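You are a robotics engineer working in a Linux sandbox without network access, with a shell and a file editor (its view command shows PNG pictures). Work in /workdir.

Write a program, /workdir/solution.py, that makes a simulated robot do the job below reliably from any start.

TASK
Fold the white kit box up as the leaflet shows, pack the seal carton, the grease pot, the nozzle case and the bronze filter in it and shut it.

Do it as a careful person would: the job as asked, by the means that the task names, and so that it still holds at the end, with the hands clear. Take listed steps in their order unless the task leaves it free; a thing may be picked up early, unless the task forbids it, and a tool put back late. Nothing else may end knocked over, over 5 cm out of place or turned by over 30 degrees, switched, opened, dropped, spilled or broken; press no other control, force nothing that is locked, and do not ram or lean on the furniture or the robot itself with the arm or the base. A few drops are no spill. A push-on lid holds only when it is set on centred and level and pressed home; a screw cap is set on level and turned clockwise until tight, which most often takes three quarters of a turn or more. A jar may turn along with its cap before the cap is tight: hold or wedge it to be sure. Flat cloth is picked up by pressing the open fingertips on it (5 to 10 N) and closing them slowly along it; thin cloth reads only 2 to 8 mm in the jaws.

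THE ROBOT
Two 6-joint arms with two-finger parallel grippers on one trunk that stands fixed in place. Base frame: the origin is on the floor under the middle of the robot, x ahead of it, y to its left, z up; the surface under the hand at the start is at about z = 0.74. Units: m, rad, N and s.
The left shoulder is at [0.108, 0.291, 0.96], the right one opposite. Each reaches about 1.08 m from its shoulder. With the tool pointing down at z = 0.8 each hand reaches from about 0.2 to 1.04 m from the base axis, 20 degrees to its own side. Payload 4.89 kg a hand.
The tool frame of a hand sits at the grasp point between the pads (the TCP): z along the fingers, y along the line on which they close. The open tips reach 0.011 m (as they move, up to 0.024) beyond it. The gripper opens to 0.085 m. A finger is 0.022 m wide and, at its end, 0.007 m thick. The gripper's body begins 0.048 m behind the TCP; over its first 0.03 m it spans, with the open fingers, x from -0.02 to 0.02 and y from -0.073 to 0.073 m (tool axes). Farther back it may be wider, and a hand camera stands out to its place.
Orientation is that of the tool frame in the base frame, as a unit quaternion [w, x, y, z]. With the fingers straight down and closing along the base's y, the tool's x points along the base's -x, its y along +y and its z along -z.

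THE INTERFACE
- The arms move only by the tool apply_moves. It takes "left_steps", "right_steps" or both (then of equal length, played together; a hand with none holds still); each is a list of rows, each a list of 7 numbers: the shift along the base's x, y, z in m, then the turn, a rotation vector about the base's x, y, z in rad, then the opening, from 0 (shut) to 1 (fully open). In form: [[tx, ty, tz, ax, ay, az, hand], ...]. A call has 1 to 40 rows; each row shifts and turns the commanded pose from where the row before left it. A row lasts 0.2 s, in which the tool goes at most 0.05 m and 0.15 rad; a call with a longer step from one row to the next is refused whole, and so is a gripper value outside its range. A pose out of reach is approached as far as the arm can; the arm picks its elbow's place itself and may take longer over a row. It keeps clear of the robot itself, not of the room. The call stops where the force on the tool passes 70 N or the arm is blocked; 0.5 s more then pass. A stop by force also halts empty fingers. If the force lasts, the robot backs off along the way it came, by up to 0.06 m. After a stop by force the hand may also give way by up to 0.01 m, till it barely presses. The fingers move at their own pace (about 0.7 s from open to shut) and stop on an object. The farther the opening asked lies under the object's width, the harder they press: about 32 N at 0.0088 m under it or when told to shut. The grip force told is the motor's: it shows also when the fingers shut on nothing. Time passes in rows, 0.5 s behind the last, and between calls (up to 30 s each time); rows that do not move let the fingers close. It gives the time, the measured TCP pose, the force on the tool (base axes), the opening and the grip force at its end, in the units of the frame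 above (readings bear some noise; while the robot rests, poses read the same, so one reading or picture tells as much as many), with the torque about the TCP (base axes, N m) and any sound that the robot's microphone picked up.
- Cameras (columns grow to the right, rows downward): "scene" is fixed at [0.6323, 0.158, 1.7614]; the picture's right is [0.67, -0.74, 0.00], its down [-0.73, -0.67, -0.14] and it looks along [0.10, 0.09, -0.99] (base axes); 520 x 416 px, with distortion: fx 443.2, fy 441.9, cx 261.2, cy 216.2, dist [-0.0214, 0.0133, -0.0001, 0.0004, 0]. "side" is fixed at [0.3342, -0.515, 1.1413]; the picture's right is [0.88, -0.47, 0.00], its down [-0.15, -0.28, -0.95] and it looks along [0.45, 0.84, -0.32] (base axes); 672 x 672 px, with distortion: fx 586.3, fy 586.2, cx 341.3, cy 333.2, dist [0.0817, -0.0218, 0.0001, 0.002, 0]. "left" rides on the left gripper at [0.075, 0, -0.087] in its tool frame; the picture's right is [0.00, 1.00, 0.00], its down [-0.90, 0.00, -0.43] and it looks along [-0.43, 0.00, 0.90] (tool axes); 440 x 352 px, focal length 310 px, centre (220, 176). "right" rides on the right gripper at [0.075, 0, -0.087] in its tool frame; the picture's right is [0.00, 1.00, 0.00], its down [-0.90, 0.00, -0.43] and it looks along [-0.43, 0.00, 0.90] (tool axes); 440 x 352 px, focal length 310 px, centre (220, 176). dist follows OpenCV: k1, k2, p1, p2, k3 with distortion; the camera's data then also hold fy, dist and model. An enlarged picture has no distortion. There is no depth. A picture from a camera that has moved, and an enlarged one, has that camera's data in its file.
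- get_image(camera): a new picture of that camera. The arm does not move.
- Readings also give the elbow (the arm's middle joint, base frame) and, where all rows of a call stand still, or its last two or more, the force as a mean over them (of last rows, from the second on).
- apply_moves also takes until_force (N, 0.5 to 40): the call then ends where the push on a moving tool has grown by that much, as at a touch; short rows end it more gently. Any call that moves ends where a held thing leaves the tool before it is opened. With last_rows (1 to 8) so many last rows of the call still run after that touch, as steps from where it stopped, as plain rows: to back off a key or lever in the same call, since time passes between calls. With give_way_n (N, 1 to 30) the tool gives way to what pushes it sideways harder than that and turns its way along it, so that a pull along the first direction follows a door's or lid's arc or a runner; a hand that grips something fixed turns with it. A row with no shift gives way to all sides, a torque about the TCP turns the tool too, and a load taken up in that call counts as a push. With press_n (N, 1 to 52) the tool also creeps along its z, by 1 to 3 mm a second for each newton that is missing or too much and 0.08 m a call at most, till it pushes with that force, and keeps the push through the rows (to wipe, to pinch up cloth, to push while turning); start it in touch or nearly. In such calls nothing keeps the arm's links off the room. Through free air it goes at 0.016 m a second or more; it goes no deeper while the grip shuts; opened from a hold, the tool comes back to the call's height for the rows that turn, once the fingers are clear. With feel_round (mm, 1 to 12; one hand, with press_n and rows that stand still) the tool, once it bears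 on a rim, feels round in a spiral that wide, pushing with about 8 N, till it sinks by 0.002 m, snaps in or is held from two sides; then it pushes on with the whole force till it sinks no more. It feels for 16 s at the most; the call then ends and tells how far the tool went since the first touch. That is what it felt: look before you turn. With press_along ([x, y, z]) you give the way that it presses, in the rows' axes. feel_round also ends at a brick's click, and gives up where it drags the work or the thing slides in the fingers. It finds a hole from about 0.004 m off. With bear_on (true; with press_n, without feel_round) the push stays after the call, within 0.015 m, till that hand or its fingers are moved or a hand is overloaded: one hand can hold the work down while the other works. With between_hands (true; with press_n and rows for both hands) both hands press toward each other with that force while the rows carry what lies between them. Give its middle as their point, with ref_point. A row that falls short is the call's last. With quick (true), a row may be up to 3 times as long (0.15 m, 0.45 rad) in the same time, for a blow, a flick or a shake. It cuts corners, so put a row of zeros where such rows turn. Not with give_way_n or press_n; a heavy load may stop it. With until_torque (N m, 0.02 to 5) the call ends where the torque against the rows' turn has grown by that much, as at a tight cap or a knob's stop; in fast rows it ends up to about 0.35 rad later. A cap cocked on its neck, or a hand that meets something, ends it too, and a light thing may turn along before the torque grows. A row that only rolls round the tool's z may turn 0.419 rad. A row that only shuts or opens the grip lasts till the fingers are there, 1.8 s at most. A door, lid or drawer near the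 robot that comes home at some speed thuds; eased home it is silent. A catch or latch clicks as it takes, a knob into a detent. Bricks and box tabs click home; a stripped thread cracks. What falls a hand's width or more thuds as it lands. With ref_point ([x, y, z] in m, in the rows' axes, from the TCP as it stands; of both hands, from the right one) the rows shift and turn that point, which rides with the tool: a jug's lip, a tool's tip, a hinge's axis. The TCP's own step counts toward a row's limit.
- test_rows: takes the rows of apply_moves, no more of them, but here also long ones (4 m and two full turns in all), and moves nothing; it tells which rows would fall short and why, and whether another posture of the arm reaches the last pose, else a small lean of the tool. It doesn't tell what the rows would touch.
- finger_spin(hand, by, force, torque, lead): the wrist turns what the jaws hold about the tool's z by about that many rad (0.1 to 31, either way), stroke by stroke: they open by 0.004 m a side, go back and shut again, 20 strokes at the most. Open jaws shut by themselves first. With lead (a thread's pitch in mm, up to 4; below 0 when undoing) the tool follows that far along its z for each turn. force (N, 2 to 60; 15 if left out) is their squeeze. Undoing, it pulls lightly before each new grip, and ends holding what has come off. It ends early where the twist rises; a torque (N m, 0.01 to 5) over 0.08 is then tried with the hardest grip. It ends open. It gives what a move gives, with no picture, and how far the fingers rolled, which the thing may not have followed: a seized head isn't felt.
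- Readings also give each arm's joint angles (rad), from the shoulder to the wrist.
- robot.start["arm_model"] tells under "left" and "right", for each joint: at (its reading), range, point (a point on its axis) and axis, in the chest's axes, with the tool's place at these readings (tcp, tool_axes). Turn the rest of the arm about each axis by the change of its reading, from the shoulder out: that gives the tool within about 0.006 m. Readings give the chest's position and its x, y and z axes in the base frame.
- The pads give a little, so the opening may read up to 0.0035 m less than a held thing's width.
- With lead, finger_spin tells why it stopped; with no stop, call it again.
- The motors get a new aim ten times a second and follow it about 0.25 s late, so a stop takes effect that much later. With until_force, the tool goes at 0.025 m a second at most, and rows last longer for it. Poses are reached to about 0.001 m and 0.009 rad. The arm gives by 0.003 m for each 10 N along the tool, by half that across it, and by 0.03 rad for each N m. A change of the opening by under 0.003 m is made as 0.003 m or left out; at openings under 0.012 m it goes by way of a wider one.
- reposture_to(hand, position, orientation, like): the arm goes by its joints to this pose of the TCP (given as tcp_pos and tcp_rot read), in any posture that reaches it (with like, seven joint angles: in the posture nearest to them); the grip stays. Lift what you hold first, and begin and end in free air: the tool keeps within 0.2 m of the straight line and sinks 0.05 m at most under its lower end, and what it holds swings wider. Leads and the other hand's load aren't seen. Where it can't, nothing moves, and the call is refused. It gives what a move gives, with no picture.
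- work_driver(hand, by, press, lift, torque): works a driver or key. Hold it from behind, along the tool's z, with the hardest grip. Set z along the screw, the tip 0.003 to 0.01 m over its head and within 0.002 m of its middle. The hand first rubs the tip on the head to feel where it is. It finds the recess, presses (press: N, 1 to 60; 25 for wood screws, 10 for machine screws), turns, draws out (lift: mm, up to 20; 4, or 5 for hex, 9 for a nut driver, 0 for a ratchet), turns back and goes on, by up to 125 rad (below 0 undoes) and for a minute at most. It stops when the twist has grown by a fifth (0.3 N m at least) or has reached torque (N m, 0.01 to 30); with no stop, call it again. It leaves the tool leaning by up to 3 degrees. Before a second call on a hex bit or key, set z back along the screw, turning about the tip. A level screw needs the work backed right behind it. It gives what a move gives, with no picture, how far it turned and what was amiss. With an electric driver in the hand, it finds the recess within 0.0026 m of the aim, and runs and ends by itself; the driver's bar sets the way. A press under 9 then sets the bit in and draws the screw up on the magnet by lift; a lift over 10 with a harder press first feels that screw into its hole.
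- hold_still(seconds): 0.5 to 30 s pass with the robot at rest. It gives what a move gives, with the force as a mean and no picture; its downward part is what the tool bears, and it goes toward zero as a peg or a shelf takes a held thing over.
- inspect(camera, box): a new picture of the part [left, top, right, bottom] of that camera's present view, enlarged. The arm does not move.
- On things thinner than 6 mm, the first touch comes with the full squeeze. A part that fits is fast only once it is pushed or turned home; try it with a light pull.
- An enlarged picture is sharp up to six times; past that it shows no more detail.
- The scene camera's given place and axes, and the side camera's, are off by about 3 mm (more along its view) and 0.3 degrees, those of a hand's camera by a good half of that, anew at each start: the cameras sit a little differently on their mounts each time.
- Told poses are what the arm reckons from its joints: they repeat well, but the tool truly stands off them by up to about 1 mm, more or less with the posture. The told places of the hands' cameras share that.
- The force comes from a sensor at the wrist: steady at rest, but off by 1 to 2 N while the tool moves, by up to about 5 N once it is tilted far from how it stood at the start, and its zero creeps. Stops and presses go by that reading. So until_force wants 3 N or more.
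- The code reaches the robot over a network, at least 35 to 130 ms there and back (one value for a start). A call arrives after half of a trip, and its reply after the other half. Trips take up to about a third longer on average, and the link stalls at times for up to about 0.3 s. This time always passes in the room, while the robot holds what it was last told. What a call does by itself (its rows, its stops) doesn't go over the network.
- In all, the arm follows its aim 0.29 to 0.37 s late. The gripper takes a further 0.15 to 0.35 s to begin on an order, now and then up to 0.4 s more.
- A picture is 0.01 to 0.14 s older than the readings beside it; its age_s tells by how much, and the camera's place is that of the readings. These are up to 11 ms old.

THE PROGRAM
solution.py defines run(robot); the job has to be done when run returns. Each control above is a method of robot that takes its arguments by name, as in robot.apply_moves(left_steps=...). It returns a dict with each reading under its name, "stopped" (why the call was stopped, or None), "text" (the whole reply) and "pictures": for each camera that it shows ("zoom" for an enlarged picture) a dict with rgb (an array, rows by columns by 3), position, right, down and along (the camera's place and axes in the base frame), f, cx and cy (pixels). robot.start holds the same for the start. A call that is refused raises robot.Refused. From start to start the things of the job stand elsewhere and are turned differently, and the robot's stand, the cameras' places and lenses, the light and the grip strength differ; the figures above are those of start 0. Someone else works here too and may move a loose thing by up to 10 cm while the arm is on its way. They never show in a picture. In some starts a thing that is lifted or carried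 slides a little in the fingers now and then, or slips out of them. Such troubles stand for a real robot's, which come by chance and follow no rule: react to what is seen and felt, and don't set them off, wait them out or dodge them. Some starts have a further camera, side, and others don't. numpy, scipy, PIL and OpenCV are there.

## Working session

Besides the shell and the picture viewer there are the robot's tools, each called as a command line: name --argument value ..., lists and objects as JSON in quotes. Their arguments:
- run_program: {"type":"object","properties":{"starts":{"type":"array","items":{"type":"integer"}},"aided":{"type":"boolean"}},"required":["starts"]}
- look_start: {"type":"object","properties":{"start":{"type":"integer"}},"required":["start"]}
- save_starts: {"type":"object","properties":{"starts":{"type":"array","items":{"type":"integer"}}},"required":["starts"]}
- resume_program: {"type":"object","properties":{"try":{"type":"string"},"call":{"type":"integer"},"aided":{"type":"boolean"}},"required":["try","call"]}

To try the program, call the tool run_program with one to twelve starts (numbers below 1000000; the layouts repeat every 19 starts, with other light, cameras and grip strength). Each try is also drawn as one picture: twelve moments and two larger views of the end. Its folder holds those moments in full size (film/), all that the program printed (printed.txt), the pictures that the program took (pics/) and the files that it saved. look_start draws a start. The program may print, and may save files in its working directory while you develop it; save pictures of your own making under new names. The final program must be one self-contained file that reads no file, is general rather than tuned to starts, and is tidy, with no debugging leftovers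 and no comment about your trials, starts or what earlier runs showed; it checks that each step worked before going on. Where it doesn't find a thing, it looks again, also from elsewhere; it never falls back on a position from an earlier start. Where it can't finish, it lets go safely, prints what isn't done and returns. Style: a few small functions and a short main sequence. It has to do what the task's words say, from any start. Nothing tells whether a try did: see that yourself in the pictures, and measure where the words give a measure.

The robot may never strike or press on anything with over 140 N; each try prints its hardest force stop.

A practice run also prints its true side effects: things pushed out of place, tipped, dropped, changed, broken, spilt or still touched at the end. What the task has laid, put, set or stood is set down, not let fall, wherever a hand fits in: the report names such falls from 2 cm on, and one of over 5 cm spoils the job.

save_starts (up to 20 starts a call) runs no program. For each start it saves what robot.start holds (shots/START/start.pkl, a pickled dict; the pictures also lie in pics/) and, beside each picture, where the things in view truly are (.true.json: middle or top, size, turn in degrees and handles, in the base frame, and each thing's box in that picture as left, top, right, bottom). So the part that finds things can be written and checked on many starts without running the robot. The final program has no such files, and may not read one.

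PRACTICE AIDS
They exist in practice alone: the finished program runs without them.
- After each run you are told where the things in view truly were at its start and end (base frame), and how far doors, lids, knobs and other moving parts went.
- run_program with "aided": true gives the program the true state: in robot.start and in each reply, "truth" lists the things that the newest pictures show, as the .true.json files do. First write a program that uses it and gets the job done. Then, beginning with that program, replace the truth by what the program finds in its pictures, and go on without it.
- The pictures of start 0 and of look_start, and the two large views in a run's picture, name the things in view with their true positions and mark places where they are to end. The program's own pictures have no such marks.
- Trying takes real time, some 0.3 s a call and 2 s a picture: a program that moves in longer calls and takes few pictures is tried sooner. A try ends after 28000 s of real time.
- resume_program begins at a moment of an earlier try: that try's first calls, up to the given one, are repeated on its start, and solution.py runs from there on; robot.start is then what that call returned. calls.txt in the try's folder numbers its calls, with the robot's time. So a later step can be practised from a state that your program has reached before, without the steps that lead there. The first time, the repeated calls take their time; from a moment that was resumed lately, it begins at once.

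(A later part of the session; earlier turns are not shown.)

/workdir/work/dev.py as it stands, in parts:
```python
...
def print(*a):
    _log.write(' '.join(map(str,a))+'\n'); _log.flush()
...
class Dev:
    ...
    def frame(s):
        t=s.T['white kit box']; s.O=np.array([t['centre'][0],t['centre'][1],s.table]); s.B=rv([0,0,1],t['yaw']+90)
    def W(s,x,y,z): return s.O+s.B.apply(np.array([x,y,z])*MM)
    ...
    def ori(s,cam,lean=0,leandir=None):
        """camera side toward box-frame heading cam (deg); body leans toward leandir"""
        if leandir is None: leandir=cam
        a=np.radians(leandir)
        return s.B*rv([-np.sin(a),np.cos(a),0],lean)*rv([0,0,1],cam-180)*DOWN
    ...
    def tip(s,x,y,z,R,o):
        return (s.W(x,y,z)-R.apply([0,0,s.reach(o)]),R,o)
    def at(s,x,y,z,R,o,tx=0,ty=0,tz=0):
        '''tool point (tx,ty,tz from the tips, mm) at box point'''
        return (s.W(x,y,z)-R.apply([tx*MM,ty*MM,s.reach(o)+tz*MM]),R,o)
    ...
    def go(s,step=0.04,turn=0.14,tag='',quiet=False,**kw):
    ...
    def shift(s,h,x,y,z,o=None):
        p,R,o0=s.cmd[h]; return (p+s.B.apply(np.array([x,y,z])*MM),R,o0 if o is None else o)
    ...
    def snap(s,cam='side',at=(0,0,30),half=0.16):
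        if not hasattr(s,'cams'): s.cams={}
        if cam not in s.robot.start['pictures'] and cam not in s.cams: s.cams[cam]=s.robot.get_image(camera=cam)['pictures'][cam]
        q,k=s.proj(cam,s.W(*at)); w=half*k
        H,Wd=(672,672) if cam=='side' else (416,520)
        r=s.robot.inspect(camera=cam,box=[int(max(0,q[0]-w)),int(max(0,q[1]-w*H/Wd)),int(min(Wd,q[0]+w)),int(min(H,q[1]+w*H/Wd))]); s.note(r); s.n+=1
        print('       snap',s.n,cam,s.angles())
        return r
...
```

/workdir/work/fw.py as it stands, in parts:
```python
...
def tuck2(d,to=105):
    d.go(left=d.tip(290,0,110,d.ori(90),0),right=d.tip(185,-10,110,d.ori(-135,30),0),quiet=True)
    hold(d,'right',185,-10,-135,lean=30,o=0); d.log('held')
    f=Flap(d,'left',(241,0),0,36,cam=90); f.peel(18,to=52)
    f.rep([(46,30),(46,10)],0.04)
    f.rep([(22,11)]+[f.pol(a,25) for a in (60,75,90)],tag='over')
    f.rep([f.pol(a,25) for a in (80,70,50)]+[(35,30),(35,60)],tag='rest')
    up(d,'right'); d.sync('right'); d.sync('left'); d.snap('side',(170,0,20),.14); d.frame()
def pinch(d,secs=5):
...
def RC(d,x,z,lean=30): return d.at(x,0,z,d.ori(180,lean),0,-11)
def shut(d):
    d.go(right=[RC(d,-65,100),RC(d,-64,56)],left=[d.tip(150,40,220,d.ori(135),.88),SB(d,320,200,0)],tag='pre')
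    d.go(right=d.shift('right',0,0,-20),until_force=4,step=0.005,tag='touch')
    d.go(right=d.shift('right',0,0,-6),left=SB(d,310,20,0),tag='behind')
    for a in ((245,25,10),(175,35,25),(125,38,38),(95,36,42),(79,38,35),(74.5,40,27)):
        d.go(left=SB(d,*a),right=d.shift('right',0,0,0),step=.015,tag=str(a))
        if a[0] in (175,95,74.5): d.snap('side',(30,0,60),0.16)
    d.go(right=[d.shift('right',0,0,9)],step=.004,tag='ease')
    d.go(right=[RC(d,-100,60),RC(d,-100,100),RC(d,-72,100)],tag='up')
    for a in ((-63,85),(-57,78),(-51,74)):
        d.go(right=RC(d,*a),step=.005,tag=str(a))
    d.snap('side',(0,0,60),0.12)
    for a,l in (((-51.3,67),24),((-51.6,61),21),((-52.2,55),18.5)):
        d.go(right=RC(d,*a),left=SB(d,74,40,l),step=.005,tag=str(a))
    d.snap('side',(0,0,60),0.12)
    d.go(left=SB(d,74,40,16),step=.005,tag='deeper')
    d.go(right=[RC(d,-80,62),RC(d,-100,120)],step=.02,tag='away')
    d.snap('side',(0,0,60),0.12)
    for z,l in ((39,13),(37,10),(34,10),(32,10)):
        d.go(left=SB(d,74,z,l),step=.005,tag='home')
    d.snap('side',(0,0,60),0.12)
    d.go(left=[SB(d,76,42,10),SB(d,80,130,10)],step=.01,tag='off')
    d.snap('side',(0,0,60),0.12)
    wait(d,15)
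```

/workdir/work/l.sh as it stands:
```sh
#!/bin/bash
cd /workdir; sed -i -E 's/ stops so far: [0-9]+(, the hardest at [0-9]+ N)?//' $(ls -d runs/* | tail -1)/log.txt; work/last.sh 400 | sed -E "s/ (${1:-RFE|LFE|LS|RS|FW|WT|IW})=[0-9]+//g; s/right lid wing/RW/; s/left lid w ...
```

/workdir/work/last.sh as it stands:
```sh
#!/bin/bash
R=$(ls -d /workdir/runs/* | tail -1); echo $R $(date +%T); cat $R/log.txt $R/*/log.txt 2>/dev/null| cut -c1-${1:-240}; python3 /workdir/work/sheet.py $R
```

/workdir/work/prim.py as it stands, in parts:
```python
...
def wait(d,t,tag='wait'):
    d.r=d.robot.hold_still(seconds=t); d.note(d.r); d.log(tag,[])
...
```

```bash
cd /workdir; work/l.sh 'RFE|LFE|LS|RS|FW|WT|IW|LBE|RBE|RW|LW' | sed -E 's/ (RW|LW)=[0-9]+//g'
```

```text
/workdir/runs/048_start6 08:49:46
       snap 1 side BW=41
 375.7 pre | L (283.4 -0.2 200.4) e(-0.9 0.2 -0.4) F(-0.4 -0.7 1.2) g75.2 | R (-73.2 0.7 50.3) e(-0.3 -0.8 0.2) F(0.8 -0.8 -2.0) g0.0 | box(0 0 1 y-91 t0) TK=43 BW=41
 377.1 touch | R (-72.8 1.1 42.3) e(0.0 0.0 0.0) F(-0.3 -0.6 -1.2) g0.0 | box(1 0 1 y-91 t0) TK=43 BW=41 STOP:row 4 (right hand): the force on the tool changed by as muc
 378.8 behind | L (273.0 -0.1 20.5) e(-0.5 0.0 -0.5) F(-0.5 -0.6 1.4) g75.2 | R (-72.9 1.1 41.9) e(0.2 0.1 -5.5) F(-1.8 -3.5 9.8) g0.0 | box(1 0 1 y-91 t0) TK=43 lid=5
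 380.6 (245, 25, 10) | L (208.6 -0.7 32.3) e(-0.6 0.7 -0.8) F(0.4 -0.6 1.3) g75.2 | R (-73.4 1.1 41.9) e(0.7 0.1 -5.5) F(-1.5 -2.8 9.2) g0.0 | box(1 0 2 y-91 t0) lid=6 TK=43 BW=54
 382.3 (175, 35, 25) | L (141.8 -0.7 51.3) e(-0.8 0.6 -0.4) F(1.5 -0.2 1.0) g75.2 | R (-73.5 1.2 41.9) e(0.8 0.0 -5.5) F(-1.2 -3.0 8.9) g0.0 | box(1 1 2 y-91 t0) lid=8 BW=71
       snap 7 side lid=8 BW=71
 383.8 (125, 38, 38) | L (96.2 -0.7 61.7) e(-0.7 0.7 -0.5) F(2.4 -0.1 1.5) g75.2 | R (-73.7 1.5 41.5) e(1.0 -0.3 -5.1) F(-2.3 -2.6 8.8) g0.0 | box(1 1 4 y-91 t2) BW=90 lid=8
 385.0 (95, 36, 42) | L (68.4 -0.7 61.9) e(-0.9 0.6 -0.5) F(3.5 -0.8 2.6) g76.5 | R (-74.0 1.7 41.5) e(1.3 -0.5 -5.1) F(-3.0 -1.9 8.5) g0.0 | box(1 1 5 y-91 t3) BW=91 lid=26
       snap 10 side BW=91 lid=26
 386.3 (79, 38, 35) | L (49.9 -0.4 61.0) e(-1.3 0.4 -0.9) F(3.5 0.2 2.7) g77.2 | R (-74.2 1.8 41.5) e(1.5 -0.6 -5.1) F(-3.3 -1.7 8.5) g0.0 | box(1 1 5 y-91 t3) lid=41 BW=91 TK=43
 387.2 (74.5, 40, 27) | L (42.7 -0.6 58.0) e(-1.4 0.5 -0.3) F(3.1 -0.5 2.9) g77.2 | R (-73.3 1.8 41.5) e(0.6 -0.6 -5.1) F(-1.6 -1.1 8.5) g0.0 | box(1 1 3 y-91 t1) lid=52 BW=91 TK=43
       snap 13 side lid=52 BW=91 TK=43
 388.6 ease | R (-73.6 0.4 45.6) e(0.8 0.7 -0.3) F(-0.4 -1.2 -1.2) g0.0 | box(-5 1 1 y-91 t0) lid=52 BW=91 TK=43
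 390.0 up | R (-82.5 -1.1 94.6) e(1.0 1.1 -0.1) F(-0.9 -1.2 -2.2) g0.0 | box(-22 1 1 y-91 t0) TK=43 BW=91 lid=50
 391.5 (-63, 85) | R (-73.7 -0.7 79.4) e(1.2 0.7 0.1) F(-2.5 0.1 -2.0) g0.0 | box(-22 1 1 y-91 t0) TK=56 BW=89 lid=50
 392.7 (-57, 78) | R (-68.1 -0.5 72.6) e(1.6 0.5 -0.1) F(-1.8 -0.7 -1.1) g0.0 | box(-21 1 1 y-91 t0) TK=67 lid=55 BW=84
 393.8 (-51, 74) | R (-62.1 -0.5 68.4) e(1.6 0.5 0.1) F(-2.5 -0.9 -1.3) g0.0 | box(-21 1 1 y-91 t0) TK=74 lid=60 BW=79
       snap 19 side TK=74 lid=61 BW=79
 395.0 (-51.3, 67) | L (40.6 -0.4 58.0) e(-0.6 0.4 -2.0) F(1.9 -0.2 6.8) g77.5 | R (-61.6 -0.8 62.0) e(0.8 0.8 -0.5) F(-2.2 -0.2 -1.1) g0.0 | box(-21 1 1 y-91 t0) TK=77 lid=62 BW=78
 396.2 (-51.6, 61) | L (40.9 -0.7 56.4) e(-1.8 0.6 -2.2) F(1.9 0.3 6.9) g77.5 | R (-62.4 -0.3 55.6) e(1.3 0.3 -0.1) F(-1.9 -0.7 -1.8) g0.0 | box(-21 1 1 y-91 t0) TK=70 lid=63 BW=79
 397.3 (-52.2, 55) | L (39.8 -0.2 55.2) e(-1.2 0.1 -2.5) F(1.5 0.1 6.2) g77.5 | R (-62.5 -0.4 49.3) e(0.8 0.4 0.2) F(-2.2 -0.7 -1.8) g0.0 | box(-21 1 1 y-91 t0) lid=63 TK=67 BW=80
       snap 23 side lid=63 TK=67 BW=80
 398.4 deeper | L (38.9 -0.1 52.9) e(-0.7 0.1 -1.6) F(1.0 -0.5 6.4) g78.0 | box(-21 1 1 y-91 t0) lid=63 BW=80 TK=66
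 400.3 away | R (-110.2 -1.2 114.8) e(0.7 1.1 -0.3) F(0.9 -0.8 -2.7) g0.0 | box(-24 1 1 y-91 t0) BW=91 TK=33 lid=62
       snap 26 side BW=91 TK=33 lid=63
 401.4 home | L (38.7 -0.8 49.4) e(-1.2 0.8 -1.6) F(1.2 -0.3 4.3) g76.0 | box(-31 0 1 y-91 t0) BW=91 TK=33 lid=70
 402.3 home | L (38.4 -0.4 44.4) e(-1.4 0.3 -0.7) F(1.2 -0.8 4.6) g75.6 | box(-32 0 1 y-91 t0) BW=91 lid=80 TK=33
 403.2 home | L (38.3 -1.0 41.3) e(-1.2 1.0 -0.6) F(1.2 -0.8 4.0) g75.6 | box(-33 0 1 y-91 t0) BW=91 lid=86 TK=33
 404.2 home | L (38.4 -1.0 40.9) e(-1.4 1.0 -2.2) F(0.8 0.0 5.9) g75.6 | box(-33 0 1 y-91 t0) BW=91 lid=86 TK=33
       snap 31 side BW=91 lid=86 TK=33
 407.2 off | L (43.1 -1.2 137.1) e(-0.1 1.2 -0.5) F(0.0 -0.5 1.4) g75.2 | box(-44 1 1 y-91 t0) TK=39 lid=64 BW=81
       snap 33 side TK=39 lid=64 BW=81
 422.9 wait | box(-44 1 1 y-91 t0) TK=39 lid=64 BW=81
250 422.9 s hold_still
```

View /workdir/work/a.png

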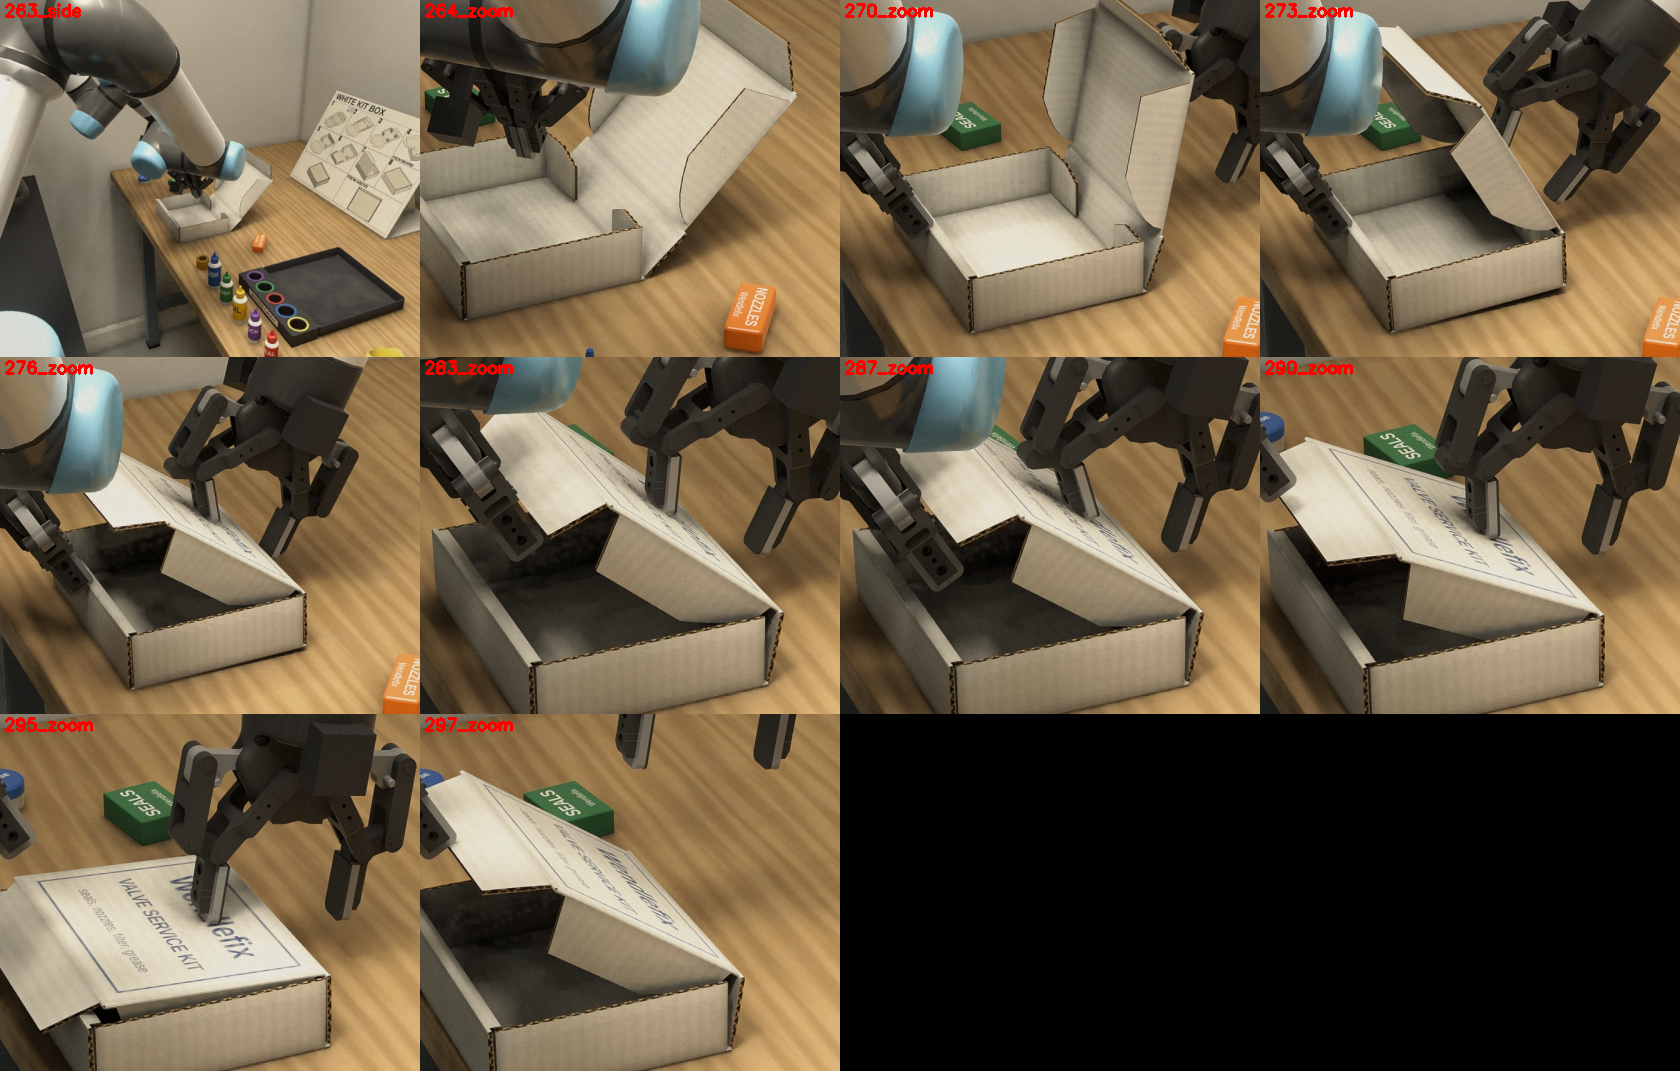

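```bash
cd /workdir; python - <<'EOF'
s=open('work/fw.py').read()
s=s.replace("for a in (60,75,90)],tag='over')","for a in (60,75,90,105,120)],tag='over')").replace("for a in (80,70,50)]+[(35,30)","for a in (100,80,60)]+[(35,30)")
s=s[:s.index('def shut(')]+'''def LC(d,x,z,lean=0): return d.at(x,0,z,d.ori(180,-lean),0,11)
def HP(d,e,deep=0,r=5,xh=69):
    a=np.radians(e); return d.tip(xh-r*np.cos(a)+1.5*np.sin(a),0,45.5+r*np.sin(a)+1.5*np.cos(a)-deep,d.ori(180,-e),0)
def lower(d):
    d.go(right=[RC(d,-65,100),RC(d,-64,56)],left=[d.tip(150,40,220,d.ori(180),0),LC(d,240,200)],tag='pre')
    d.go(right=d.shift('right',0,0,-20),until_force=4,step=0.005,tag='touch')
    d.go(right=d.shift('right',0,0,-9),left=LC(d,235,90),tag='behind')
    for a in ((200,100),(160,122),(130,135),(100,143),(70,145),(35,135),(15,105,5),(25,75,12),(42,60,20)):
        d.go(left=LC(d,*a),right=d.shift('right',0,0,0),step=.015,tag=str(a))
        if a[0] in (130,15): d.snap('side',(30,0,60),0.16)
    d.go(left=HP(d,22,0,xh=71),step=.005,tag='hinge')
    d.go(left=HP(d,22,10,xh=70),step=.005,tag='press')
    d.snap('side',(30,0,60),0.14)
    d.go(right=[d.shift('right',0,0,12)],step=.004,tag='ease')
    d.go(right=[RC(d,-100,60),RC(d,-100,100),RC(d,-76,100)],tag='up')
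def shut(d):
    for a in ((-67,84),(-61,78),(-55,74)):
        d.go(right=RC(d,*a),step=.005,tag=str(a))
    d.snap('side',(0,0,60),0.12)
    for a,e in (((-55.3,67),19),((-55.6,61),16),((-56,55),13)):
        d.go(right=RC(d,*a),left=HP(d,e,10,xh=70),step=.005,tag=str(a))
    d.snap('side',(0,0,60),0.12)
    d.go(left=HP(d,9,12,xh=70),step=.005,tag='deeper')
    d.go(right=[RC(d,-80,62),RC(d,-100,120)],step=.02,tag='away')
    d.snap('side',(0,0,60),0.12)
    d.go(left=HP(d,3,12,xh=70),step=.005,tag='deeper')
    R=d.ori(180,30)
    d.go(right=[d.tip(-35,0,100,R,0),d.tip(-35,0,60,R,0)],tag='over')
    for z in (52,48,44):
        d.go(right=d.tip(-35,0,z,R,0),step=.005,tag='home')
    d.snap('side',(0,0,60),0.12)
    d.go(left=[d.shift('left',0,0,14),d.shift('left',30,0,100)],step=.01,tag='off')
    d.go(right=[d.shift('right',0,0,12),d.shift('right',0,0,100)],step=.01,tag='off')
    d.snap('side',(0,0,60),0.12)
    wait(d,20)
'''
open('work/fw.py','w').write(s)
EOF
cat > work/e2.py <<'EOF'
def main(robot):
    d=Dev(robot); d.snap('side',(100,0,30),0.16); d.frame(); d.cmd['right'][2]=0; d.cmd['left'][2]=0
    tuck2(d); pinch(d); d.frame(); print('lower',d.n); lower(d); print('shut',d.n); shut(d)
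EOF
cat work/dev.py work/prim.py work/fw.py work/e2.py > solution.py
```

```text
(no output)
```

resume_program --try "037_start6" --call 182 --aided true

```text
start 6: the program ran to its end; ended at 441 s after 73 calls; force stops 1, the hardest at 72 N; side effects: kit grease was dropped, not set down; grease pot was let fall 8 cm into its place; picture: runs/049_start6/film.png
truly, at the start (base frame, m): white kit box middle [0.507, 0.195, 0.741], turned -90.0 degrees; seal carton middle [0.558, 0.423, 0.749], turned 97.0 degrees; white kit box inside top [0.509, 0.195, 0.743], turned -90.0 degrees; grease pot middle [0.456, 0.372, 0.75], turned 35.0 degrees; nozzle case middle [0.618, 0.023, 0.749], turned -130.0 degrees; bronze filter middle [0.458, 0.002, 0.751], turned -62.0 degrees; blue flush bottle middle [0.453, -0.074, 0.782], turned 22.0 degrees; green primer bottle middle [0.453, -0.132, 0.777], turned 22.0 degrees; white kit box left side middle [0.506, 0.303, 0.741], turned to 0.0 degrees (shut 90.0, open 0.0); white kit box left front ear middle [0.414, 0.302, 0.741], turned to -0.0 degrees (shut 90.0, open 0.0); white kit box right back ear middle [0.598, 0.088, 0.741], turned to 0.0 degrees (shut 90.0, open 0.0); white kit box right side middle [0.508, 0.087, 0.741], turned to 0.0 degrees (shut 90.0, open 0.0); yellow oil bottle middle [0.453, -0.19, 0.779], turned 22.0 degrees; white kit box left back ear middle [0.597, 0.304, 0.741], turned to 0.0 degrees (shut 90.0, open 0.0); black caddy middle [0.635, -0.19, 0.753], turned 0.0 degrees; white kit box right lid wing middle [0.687, 0.099, 0.741], turned to 0.0 degrees (shut 90.0, open 0.0)
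truly, at the end (base frame, m): white kit box middle [0.513, 0.198, 0.741], turned -91.0 degrees; seal carton middle [0.558, 0.423, 0.749], turned 97.0 degrees; white kit box inside top [0.515, 0.198, 0.743], turned -91.0 degrees; grease pot middle [0.473, 0.495, 0.75], turned 26.0 degrees; nozzle case middle [0.618, 0.023, 0.749], turned -130.0 degrees; bronze filter middle [0.458, 0.002, 0.751], turned -62.0 degrees; white kit box lid flap middle [0.457, 0.199, 0.801], turned to 87.7 degrees (shut 90.0, open 0.0); white kit box lid middle [0.523, 0.198, 0.801], turned to 79.8 degrees (shut 90.0, open 0.0); white kit box back wall middle [0.584, 0.197, 0.763], turned to 85.5 degrees (shut 90.0, open 0.0); white kit box wall top middle [0.447, 0.199, 0.784], turned to 93.8 degrees (shut 90.0, open 0.0); white kit box right back ear middle [0.578, 0.135, 0.763], turned to 89.2 degrees (shut 90.0, open 0.0); white kit box left back ear middle [0.58, 0.259, 0.763], turned to 89.2 degrees (shut 90.0, open 0.0); white kit box right lid wing middle [0.516, 0.119, 0.786], turned to 102.1 degrees (shut 90.0, open 0.0); white kit box inner wall middle [0.451, 0.199, 0.763], turned to 85.2 degrees (shut 90.0, open 0.0); white kit box left lid wing middle [0.518, 0.279, 0.786], turned to 94.7 degrees (shut 90.0, open 0.0); white kit box front wall middle [0.444, 0.199, 0.763], turned to 89.3 degrees (shut 90.0, open 0.0)
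truly, parts that move: white kit box left side turns from 90 (shut) to 0 (open) degrees: 0 at the start, 0 to 89.8 on the way, 89.8 at the end; white kit box left front ear turns from 90 (shut) to 0 (open) degrees: -0 at the start, -0 to -0 on the way, -0 at the end; white kit box right back ear turns from 90 (shut) to 0 (open) degrees: 0 at the start, 0 to 90 on the way, 89.2 at the end; white kit box right side turns from 90 (shut) to 0 (open) degrees: 0 at the start, 0 to 89.8 on the way, 89.8 at the end; white kit box left back ear turns from 90 (shut) to 0 (open) degrees: 0 at the start, 0 to 90 on the way, 89.2 at the end; white kit box right lid wing turns from 90 (shut) to 0 (open) degrees: 0 at the start, 0 to 102.5 on the way, 102.1 at the end; white kit box left lid wing turns from 90 (shut) to 0 (open) degrees: 102.6 at the start, 93.4 to 102.6 on the way, 94.7 at the end; white kit box lid turns from 90 (shut) to 0 (open) degrees: 0.1 at the start, -14.7 to 80.2 on the way, 79.8 at the end
```

```bash
cd /workdir; work/l.sh 'RFE|LFE|LS|RS|FW|WT|IW|LBE|RBE|RW|LW' | sed -E 's/ (RW|LW)=[0-9]+//g' | sed -n '8,9p;21,200p'
```

```text
   cmd 46.0 10.0 at 46.2 9.5 F -0.4 0.5 TK=24 [0.511, 0.197, 0.742] 
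  over cmd -11.2 23.9 at -10.5 27.3 F -0.6 7.8 TK=114 [0.511, 0.197, 0.742] 
 366.1 back | L (90.9 80.2 75.3) e(2.3 0.2 -1.0) F(-5.3 2.0 2.1) g3.2 | box(2 0 1 y-91 t0) BW=55 lid=19
 370.3 let go | L (50.3 75.6 117.8) e(0.7 0.7 -0.9) F(-1.3 -0.4 1.1) g30.0 | box(2 1 1 y-91 t0) BW=42
       snap 29 side BW=42
 373.0 end | L (50.8 76.5 190.1) e(0.2 -0.2 -0.1) F(-1.7 0.1 0.6) g30.0 | R (12.7 -14.9 84.6) e(0.0 0.0 0.0) F(-0.3 -0.8 -2.1) g0.0 | box(2 0 1 y-91 t0) BW=41
lower 31
 376.4 pre | L (249.1 0.3 201.4) e(1.8 -0.2 -1.4) F(-0.5 -0.7 1.1) g0.0 | R (-73.5 -0.5 50.2) e(-0.0 0.5 0.3) F(0.7 -0.6 -1.9) g0.0 | box(0 0 1 y-91 t0) TK=56 BW=41
 377.8 touch | R (-73.2 -0.1 42.5) e(0.0 0.0 0.0) F(0.8 -0.5 -1.7) g0.0 | box(-0 1 1 y-91 t0) TK=56 BW=41 STOP:row 4 (right hand): the force on the tool changed by as muc
 380.0 behind | L (244.3 -0.8 90.7) e(1.5 0.8 -0.7) F(-0.1 -0.8 1.5) g0.0 | R (-72.9 0.1 42.1) e(0.0 -0.2 -8.4) F(-0.6 -4.6 15.7) g0.0 | box(-0 1 1 y-91 t0) TK=56 lid=5
 381.4 (200, 100) | L (209.7 0.1 100.5) e(1.2 -0.1 -0.5) F(0.3 -0.6 1.3) g0.0 | R (-72.9 0.2 42.1) e(0.0 -0.3 -8.4) F(-0.6 -4.6 15.4) g0.0 | box(-0 1 1 y-91 t0) TK=56 lid=5
 382.9 (160, 122) | L (169.4 -0.1 122.4) e(1.5 0.1 -0.4) F(0.3 -0.4 1.1) g0.0 | R (-73.0 0.3 42.0) e(0.1 -0.4 -8.3) F(-0.7 -4.3 15.2) g0.0 | box(-0 1 2 y-91 t0) TK=56 lid=6
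 384.2 (130, 135) | L (139.5 0.1 135.8) e(1.4 -0.0 -0.8) F(0.5 -0.1 0.9) g0.0 | R (-73.0 0.3 42.0) e(0.1 -0.4 -8.3) F(-0.6 -4.1 15.3) g0.0 | box(-0 1 2 y-91 t0) TK=56 lid=7
       snap 38 side TK=56 lid=7
 385.7 (100, 143) | L (109.3 -0.0 143.6) e(1.6 0.1 -0.6) F(0.5 -0.1 0.9) g0.0 | R (-73.2 0.4 41.9) e(0.2 -0.5 -8.2) F(-1.5 -3.8 15.4) g0.0 | box(-0 1 2 y-91 t0) TK=56 lid=9
 387.0 (70, 145) | L (79.8 -0.1 145.8) e(1.1 0.1 -0.8) F(0.5 0.1 1.1) g0.0 | R (-73.2 0.5 41.9) e(0.2 -0.6 -8.2) F(-1.1 -3.6 15.3) g0.0 | box(-0 1 2 y-91 t1) TK=56 lid=10
 388.4 (35, 135) | L (44.8 -0.1 136.5) e(1.1 0.1 -1.5) F(1.3 -1.0 2.8) g0.0 | R (-73.3 0.5 41.9) e(0.3 -0.6 -8.2) F(-1.0 -3.6 14.6) g0.0 | box(-0 1 2 y-91 t1) TK=56 lid=20
 389.7 (15, 105, 5) | L (24.0 0.2 105.1) e(1.9 -0.2 -1.1) F(0.7 -0.2 3.2) g0.0 | R (-73.1 0.7 41.9) e(0.1 -0.7 -8.2) F(-0.7 -3.0 14.8) g0.0 | box(-0 1 1 y-91 t0) lid=42 TK=56 BW=91
       snap 43 side lid=42 TK=56 BW=91
 391.1 (25, 75, 12) | L (33.6 -0.2 74.0) e(2.0 0.3 -1.2) F(0.5 -0.3 3.9) g0.0 | R (-73.4 0.5 41.6) e(0.4 -0.6 -7.9) F(-1.4 -2.6 14.8) g0.0 | box(-0 1 1 y-91 t0) lid=56 TK=56 BW=91
 392.3 (42, 60, 20) | L (51.0 0.3 58.0) e(1.2 -0.2 -1.7) F(0.3 0.0 5.0) g0.0 | R (-73.5 0.5 41.6) e(0.5 -0.6 -7.9) F(-1.3 -2.8 14.8) g0.0 | box(-0 1 1 y-91 t0) lid=60 TK=56 BW=91
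 393.8 hinge | L (65.3 0.1 51.4) e(1.5 -0.0 -2.6) F(0.8 -1.2 6.7) g0.0 | box(-0 1 1 y-91 t0) BW=91 lid=54 TK=56
 395.1 press | L (65.7 0.0 46.7) e(0.1 0.1 -7.9) F(-0.4 1.9 21.3) g0.0 | box(-0 1 1 y-91 t0) TK=56 BW=90 lid=68
       snap 48 side TK=56 BW=90 lid=69
 396.6 ease | R (-73.8 -0.5 45.7) e(0.6 0.4 -0.2) F(0.1 -0.7 -2.7) g0.0 | box(-0 1 1 y-91 t0) TK=54 BW=89 lid=68
 397.9 up | R (-86.3 -0.4 94.5) e(0.8 0.3 -0.0) F(0.4 -0.3 -2.5) g0.0 | box(1 1 1 y-91 t0) BW=90 TK=54 lid=69
shut 50
 399.5 (-67, 84) | R (-77.0 -0.2 78.8) e(0.5 0.2 -0.3) F(0.9 -0.7 -1.9) g0.0 | box(1 1 1 y-91 t0) TK=54 BW=90 lid=69
 400.6 (-61, 78) | R (-71.7 0.2 73.4) e(1.2 -0.1 -0.9) F(-1.5 -0.1 -1.3) g0.0 | box(1 1 1 y-91 t0) TK=65 BW=88 lid=71
 401.8 (-55, 74) | R (-66.8 -0.3 69.0) e(2.3 0.3 -0.5) F(-3.2 0.1 -1.9) g0.0 | box(1 1 1 y-91 t0) TK=83 BW=88 lid=72
       snap 54 side TK=83 BW=88 lid=72
 403.0 (-55.3, 67) | L (67.3 0.2 46.4) e(-1.6 -0.1 -7.9) F(4.7 0.8 18.9) g0.0 | R (-66.5 -0.2 61.9) e(1.6 0.2 -0.4) F(-2.7 -0.7 -1.2) g0.0 | box(1 1 1 y-91 t0) TK=88 BW=87 lid=75
 404.1 (-55.6, 61) | L (66.8 0.0 46.2) e(-1.2 0.0 -7.9) F(4.7 -0.3 18.4) g0.0 | R (-66.8 -0.2 56.0) e(1.6 0.2 -0.5) F(-3.3 -0.6 -2.1) g0.0 | box(1 1 1 y-91 t0) TK=92 BW=88 lid=76
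 405.3 (-56, 55) | L (66.8 0.0 46.3) e(-1.3 -0.1 -8.2) F(5.5 -0.2 19.1) g0.0 | R (-67.5 -0.1 51.5) e(2.0 0.1 -2.0) F(-4.3 -1.1 1.7) g0.0 | box(1 1 1 y-91 t0) TK=92 BW=88 lid=77
       snap 58 side TK=92 BW=88 lid=77
 406.3 deeper | L (67.5 0.1 46.9) e(-2.3 -0.0 -11.1) F(5.0 -0.0 26.7) g0.0 | box(1 1 1 y-91 t0) TK=92 BW=87 lid=78
 408.2 away | R (-110.4 -0.6 114.6) e(0.9 0.6 -0.1) F(0.9 -0.2 -2.6) g0.0 | box(-0 1 1 y-91 t0) BW=88 lid=77 TK=91
       snap 61 side BW=88 lid=77 TK=91
 409.3 deeper | L (67.4 0.2 47.8) e(-2.4 0.0 -12.6) F(3.1 2.9 29.9) g0.0 | box(-0 1 1 y-91 t0) BW=87 lid=78 TK=90
 410.6 over | R (-34.6 0.4 80.6) e(-0.1 -0.3 -20.4) F(-2.9 -8.6 38.3) g0.0 | box(-0 1 1 y-91 t0) TK=87 BW=85 lid=80
 411.8 home | R (-34.7 0.4 80.5) e(0.2 -0.3 -28.2) F(-3.8 -12.0 53.3) g0.0 | box(-0 1 1 y-91 t0) TK=87 BW=85 lid=80
 412.7 home | R (-34.7 0.4 80.5) e(0.2 -0.4 -32.1) F(-6.3 -15.8 61.4) g0.0 | box(-0 1 1 y-91 t0) TK=87 BW=85 lid=80
 413.8 home | R (-34.0 0.8 81.5) e(0.0 0.0 0.0) F(-0.2 -1.1 3.0) g0.0 | box(-0 1 1 y-91 t0) TK=88 BW=85 lid=80 STOP:row 1 (right hand): the force on the tool passed its limit 
       snap 67 side TK=88 BW=85 lid=80
 417.0 off | L (99.3 -0.4 147.2) e(-4.1 0.4 -12.0) F(-0.3 -0.1 1.1) g0.0 | box(-0 1 1 y-91 t0) TK=88 lid=80
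 419.9 off | R (-33.7 0.3 180.1) e(-0.3 0.5 1.4) F(0.7 -0.8 -3.0) g0.0 | box(-0 1 1 y-91 t0) TK=88 lid=80 BW=86
       snap 70 side TK=88 lid=80 BW=86
 440.6 wait | box(-0 1 1 y-91 t0) TK=88 lid=80 BW=86
255 440.6 s hold_still
```

View /workdir/work/a.png

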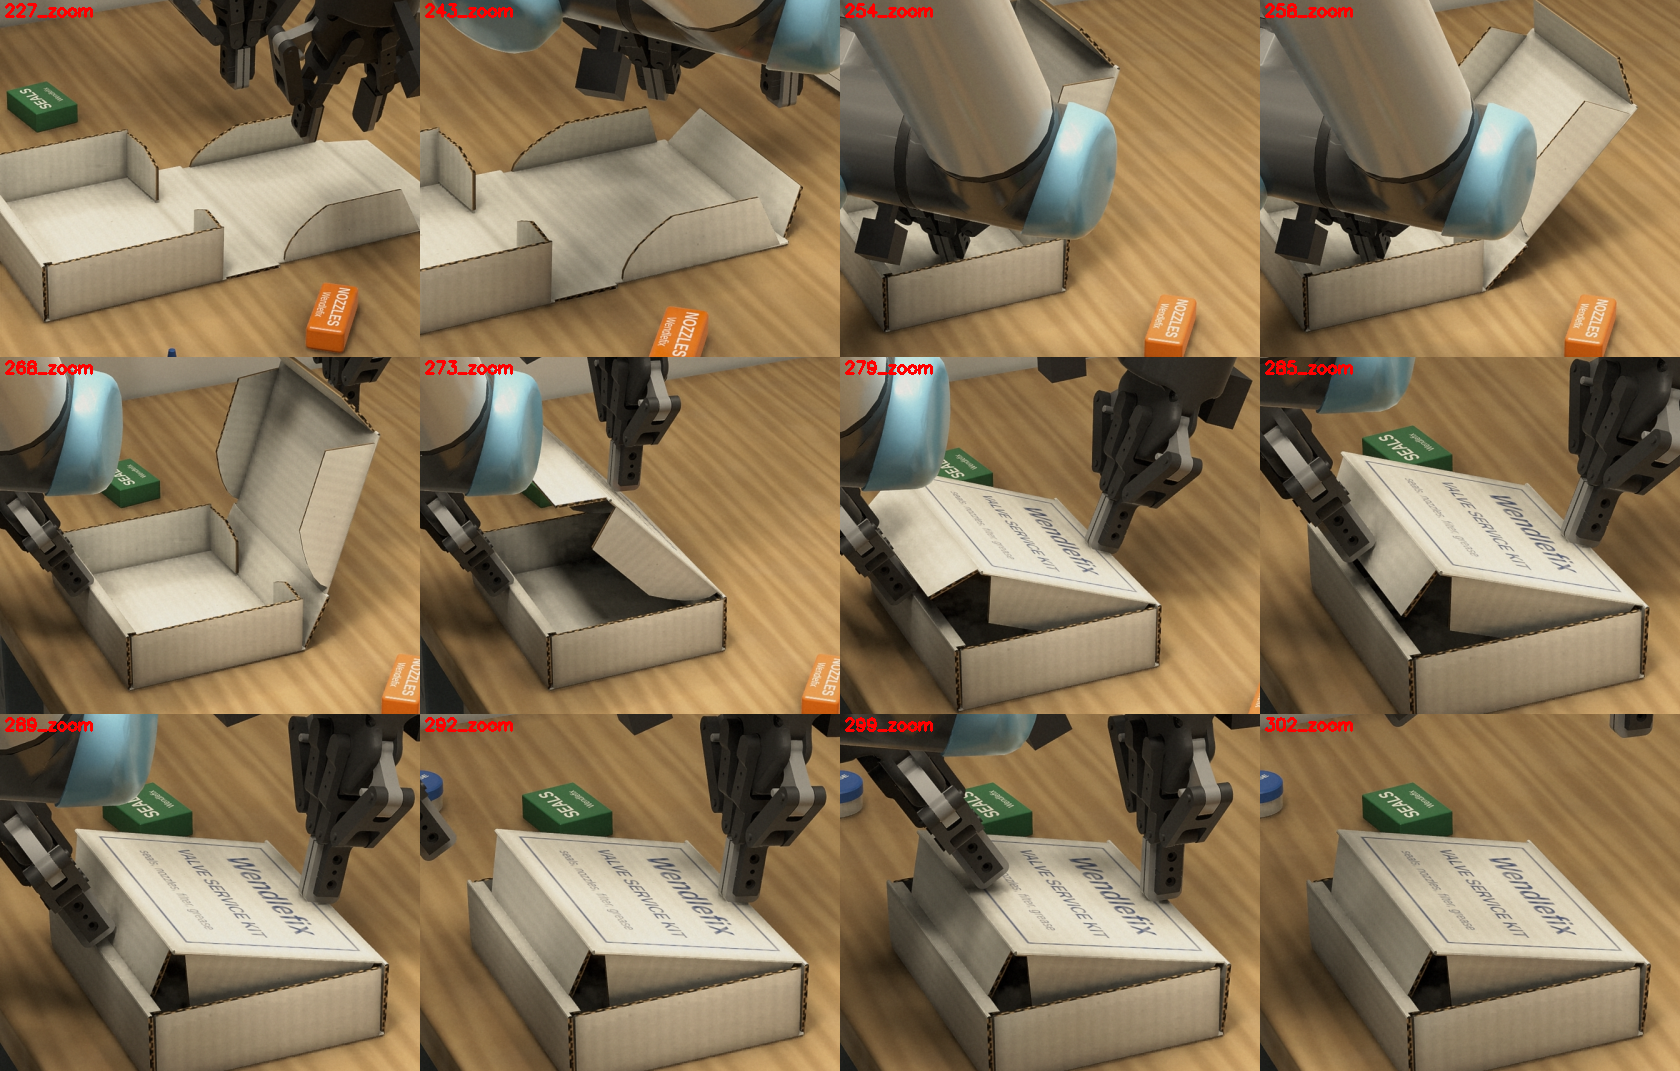

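```bash
cd /workdir; grep -n "397.9" runs/049_start6/calls.txt; python - <<'EOF'
s=open('work/fw.py').read()
s=s.replace("for a in ((-67,84),(-61,78),(-55,74)):","for a in ((-64,83),(-56,77),(-48,74)):").replace("(((-55.3,67),19),((-55.6,61),16),((-56,55),13))","(((-47,68),19),((-48,62),16),((-50,56),13))")
s=s.replace("""    d.go(right=[d.tip(-35,0,100,R,0),d.tip(-35,0,60,R,0)],tag='over')
    for z in (52,48,44):
        d.go(right=d.tip(-35,0,z,R,0),step=.005,tag='home')""","""    d.go(right=[d.tip(-35,0,100,R,0),d.tip(-35,0,80,R,0)],tag='over')
    d.go(right=d.tip(-35,0,44,R,0),step=.005,until_force=12,tag='home')""")
open('work/fw.py','w').write(s)
EOF
cat > work/e2.py <<'EOF'
def main(robot):
    d=Dev(robot); d.snap('side',(100,0,30),0.16); d.frame(); d.cmd['right'][2]=0; d.cmd['left'][2]=0
    d.O=d.W(-1,-1,0); d.cmd['left']=list(HP(d,22,10,xh=70))
    shut(d)
EOF
cat work/dev.py work/prim.py work/fw.py work/e2.py > solution.py
```

```text
234:234 397.9 s apply_moves
```

resume_program --try "049_start6" --call 234 --aided true

```text
start 6: the program ran to its end; ended at 440 s after 21 calls; force stops 0; side effects: kit grease was dropped, not set down; grease pot was let fall 8 cm into its place; picture: runs/050_start6/film.png
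truly, at the start (base frame, m): white kit box middle [0.507, 0.195, 0.741], turned -90.0 degrees; seal carton middle [0.558, 0.423, 0.749], turned 97.0 degrees; white kit box inside top [0.509, 0.195, 0.743], turned -90.0 degrees; grease pot middle [0.456, 0.372, 0.75], turned 35.0 degrees; nozzle case middle [0.618, 0.023, 0.749], turned -130.0 degrees; bronze filter middle [0.458, 0.002, 0.751], turned -62.0 degrees; blue flush bottle middle [0.453, -0.074, 0.782], turned 22.0 degrees; green primer bottle middle [0.453, -0.132, 0.777], turned 22.0 degrees; white kit box left side middle [0.506, 0.303, 0.741], turned to 0.0 degrees (shut 90.0, open 0.0); white kit box left front ear middle [0.414, 0.302, 0.741], turned to -0.0 degrees (shut 90.0, open 0.0); white kit box right back ear middle [0.598, 0.088, 0.741], turned to 0.0 degrees (shut 90.0, open 0.0); white kit box right side middle [0.508, 0.087, 0.741], turned to 0.0 degrees (shut 90.0, open 0.0); yellow oil bottle middle [0.453, -0.19, 0.779], turned 22.0 degrees; white kit box left back ear middle [0.597, 0.304, 0.741], turned to 0.0 degrees (shut 90.0, open 0.0); black caddy middle [0.635, -0.19, 0.753], turned 0.0 degrees; white kit box right lid wing middle [0.687, 0.099, 0.741], turned to 0.0 degrees (shut 90.0, open 0.0)
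truly, at the end (base frame, m): white kit box middle [0.513, 0.198, 0.741], turned -91.0 degrees; seal carton middle [0.558, 0.423, 0.749], turned 97.0 degrees; white kit box inside top [0.514, 0.198, 0.743], turned -91.0 degrees; grease pot middle [0.473, 0.495, 0.75], turned 26.0 degrees; nozzle case middle [0.618, 0.023, 0.749], turned -130.0 degrees; bronze filter middle [0.458, 0.002, 0.751], turned -62.0 degrees; white kit box wall top middle [0.447, 0.199, 0.784], turned to 93.0 degrees (shut 90.0, open 0.0); white kit box lid middle [0.52, 0.198, 0.781], turned to 95.5 degrees (shut 90.0, open 0.0); white kit box back wall middle [0.583, 0.197, 0.763], turned to 87.5 degrees (shut 90.0, open 0.0); white kit box inner wall middle [0.45, 0.199, 0.763], turned to 86.0 degrees (shut 90.0, open 0.0); white kit box front wall middle [0.443, 0.199, 0.763], turned to 89.3 degrees (shut 90.0, open 0.0); white kit box lid flap middle [0.455, 0.199, 0.761], turned to 84.1 degrees (shut 90.0, open 0.0); white kit box right back ear middle [0.578, 0.135, 0.763], turned to 89.4 degrees (shut 90.0, open 0.0); white kit box left back ear middle [0.58, 0.259, 0.763], turned to 89.4 degrees (shut 90.0, open 0.0); white kit box right front ear middle [0.446, 0.139, 0.763], turned to 89.5 degrees (shut 90.0, open 0.0); white kit box right lid wing middle [0.517, 0.119, 0.765], turned to 102.3 degrees (shut 90.0, open 0.0)
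truly, parts that move: white kit box left side turns from 90 (shut) to 0 (open) degrees: 0 at the start, 0 to 89.7 on the way, 89.7 at the end; white kit box left front ear turns from 90 (shut) to 0 (open) degrees: -0 at the start, -0 to -0 on the way, -0 at the end; white kit box right back ear turns from 90 (shut) to 0 (open) degrees: 0 at the start, 0 to 90.1 on the way, 89.4 at the end; white kit box right side turns from 90 (shut) to 0 (open) degrees: 0 at the start, 0 to 89.7 on the way, 89.7 at the end; white kit box left back ear turns from 90 (shut) to 0 (open) degrees: 0 at the start, 0 to 90 on the way, 89.4 at the end; white kit box right lid wing turns from 90 (shut) to 0 (open) degrees: 0 at the start, 0 to 102.5 on the way, 102.3 at the end; white kit box left lid wing turns from 90 (shut) to 0 (open) degrees: 102.6 at the start, 93.4 to 102.6 on the way, 94.7 at the end; white kit box lid turns from 90 (shut) to 0 (open) degrees: 0.1 at the start, -14.7 to 95.6 on the way, 95.5 at the end
```

```bash
cd /workdir; work/l.sh 'RFE|LFE|LS|RS|FW|WT|IW|LBE|RBE|RW|LW' | sed -E 's/ (RW|LW)=[0-9]+//g'
```

```text
/workdir/runs/050_start6 08:56:04
       snap 1 side BW=90 TK=54 lid=69
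 399.9 (-64, 83) | R (-73.8 -0.4 77.3) e(0.3 0.4 0.2) F(0.2 -1.0 -2.0) g0.0 | box(1 1 1 y-91 t0) TK=54 BW=89 lid=69
 401.0 (-56, 77) | R (-66.7 -0.0 71.6) e(1.2 -0.0 -0.1) F(-3.1 -0.7 -1.3) g0.0 | box(1 1 1 y-91 t0) TK=79 BW=88 lid=72
 402.2 (-48, 74) | R (-59.5 0.0 69.1) e(1.9 -0.0 -0.6) F(-4.8 -0.7 -0.4) g0.0 | box(1 1 1 y-91 t0) TK=105 BW=87 lid=72
       snap 5 side TK=105 BW=87 lid=72
 403.4 (-47, 68) | L (68.5 0.4 46.2) e(-2.8 -0.3 -7.7) F(7.2 -1.2 17.6) g0.0 | R (-58.5 0.1 62.5) e(1.9 -0.2 -0.0) F(-5.2 -1.0 -0.9) g0.0 | box(1 1 1 y-91 t0) TK=113 BW=86 lid=76
 404.5 (-48, 62) | L (67.5 0.2 46.1) e(-1.8 -0.3 -7.8) F(5.9 -0.1 18.0) g0.0 | R (-59.4 0.2 56.5) e(1.8 -0.2 -0.0) F(-4.6 -1.1 -1.8) g0.0 | box(0 1 1 y-91 t0) TK=115 BW=87 lid=78
 405.7 (-50, 56) | L (67.2 0.1 45.8) e(-1.7 -0.0 -7.7) F(5.6 1.4 17.8) g0.0 | R (-61.4 0.1 50.0) e(1.8 -0.1 0.5) F(-3.4 -1.4 -1.7) g0.0 | box(0 1 1 y-91 t0) TK=112 BW=87 lid=80
       snap 9 side TK=112 BW=87 lid=80
 406.7 deeper | L (67.4 -0.0 46.1) e(-2.1 0.1 -10.3) F(6.0 1.4 26.0) g0.0 | box(0 1 1 y-91 t0) TK=110 BW=87 lid=81
 408.6 away | R (-109.8 -0.1 114.7) e(0.3 0.1 -0.1) F(0.6 -0.5 -2.7) g0.0 | box(0 1 1 y-91 t0) BW=87 lid=84 TK=92
       snap 12 side BW=87 lid=84 TK=92
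 409.7 deeper | L (66.0 -0.2 45.2) e(-0.8 0.1 -10.0) F(2.4 1.4 23.5) g0.0 | box(0 1 1 y-91 t0) BW=88 lid=91 TK=88
 411.1 over | R (-34.9 -0.2 79.6) e(-0.1 0.2 0.4) F(0.8 -0.5 -2.6) g0.0 | box(0 1 1 y-91 t0) BW=87 lid=91 TK=88
 413.4 home | R (-34.5 -0.3 44.9) e(-0.4 0.3 -0.8) F(0.4 -1.5 0.3) g0.0 | box(0 1 1 y-91 t0) BW=87 TK=84 lid=96
       snap 16 side BW=87 TK=84 lid=96
 416.6 off | L (93.0 -1.0 136.0) e(1.9 1.0 -0.8) F(-0.5 -0.2 1.0) g0.0 | box(0 1 1 y-91 t0) TK=84 lid=96
 419.6 off | R (-34.7 -0.2 143.5) e(-0.3 0.2 0.5) F(1.3 -0.6 -2.4) g0.0 | box(0 1 1 y-91 t0) lid=96 BW=88 TK=84
       snap 19 side lid=96 BW=88 TK=84
 440.3 wait | box(0 1 1 y-91 t0) lid=96 BW=88 TK=84
255 440.3 s hold_still
```

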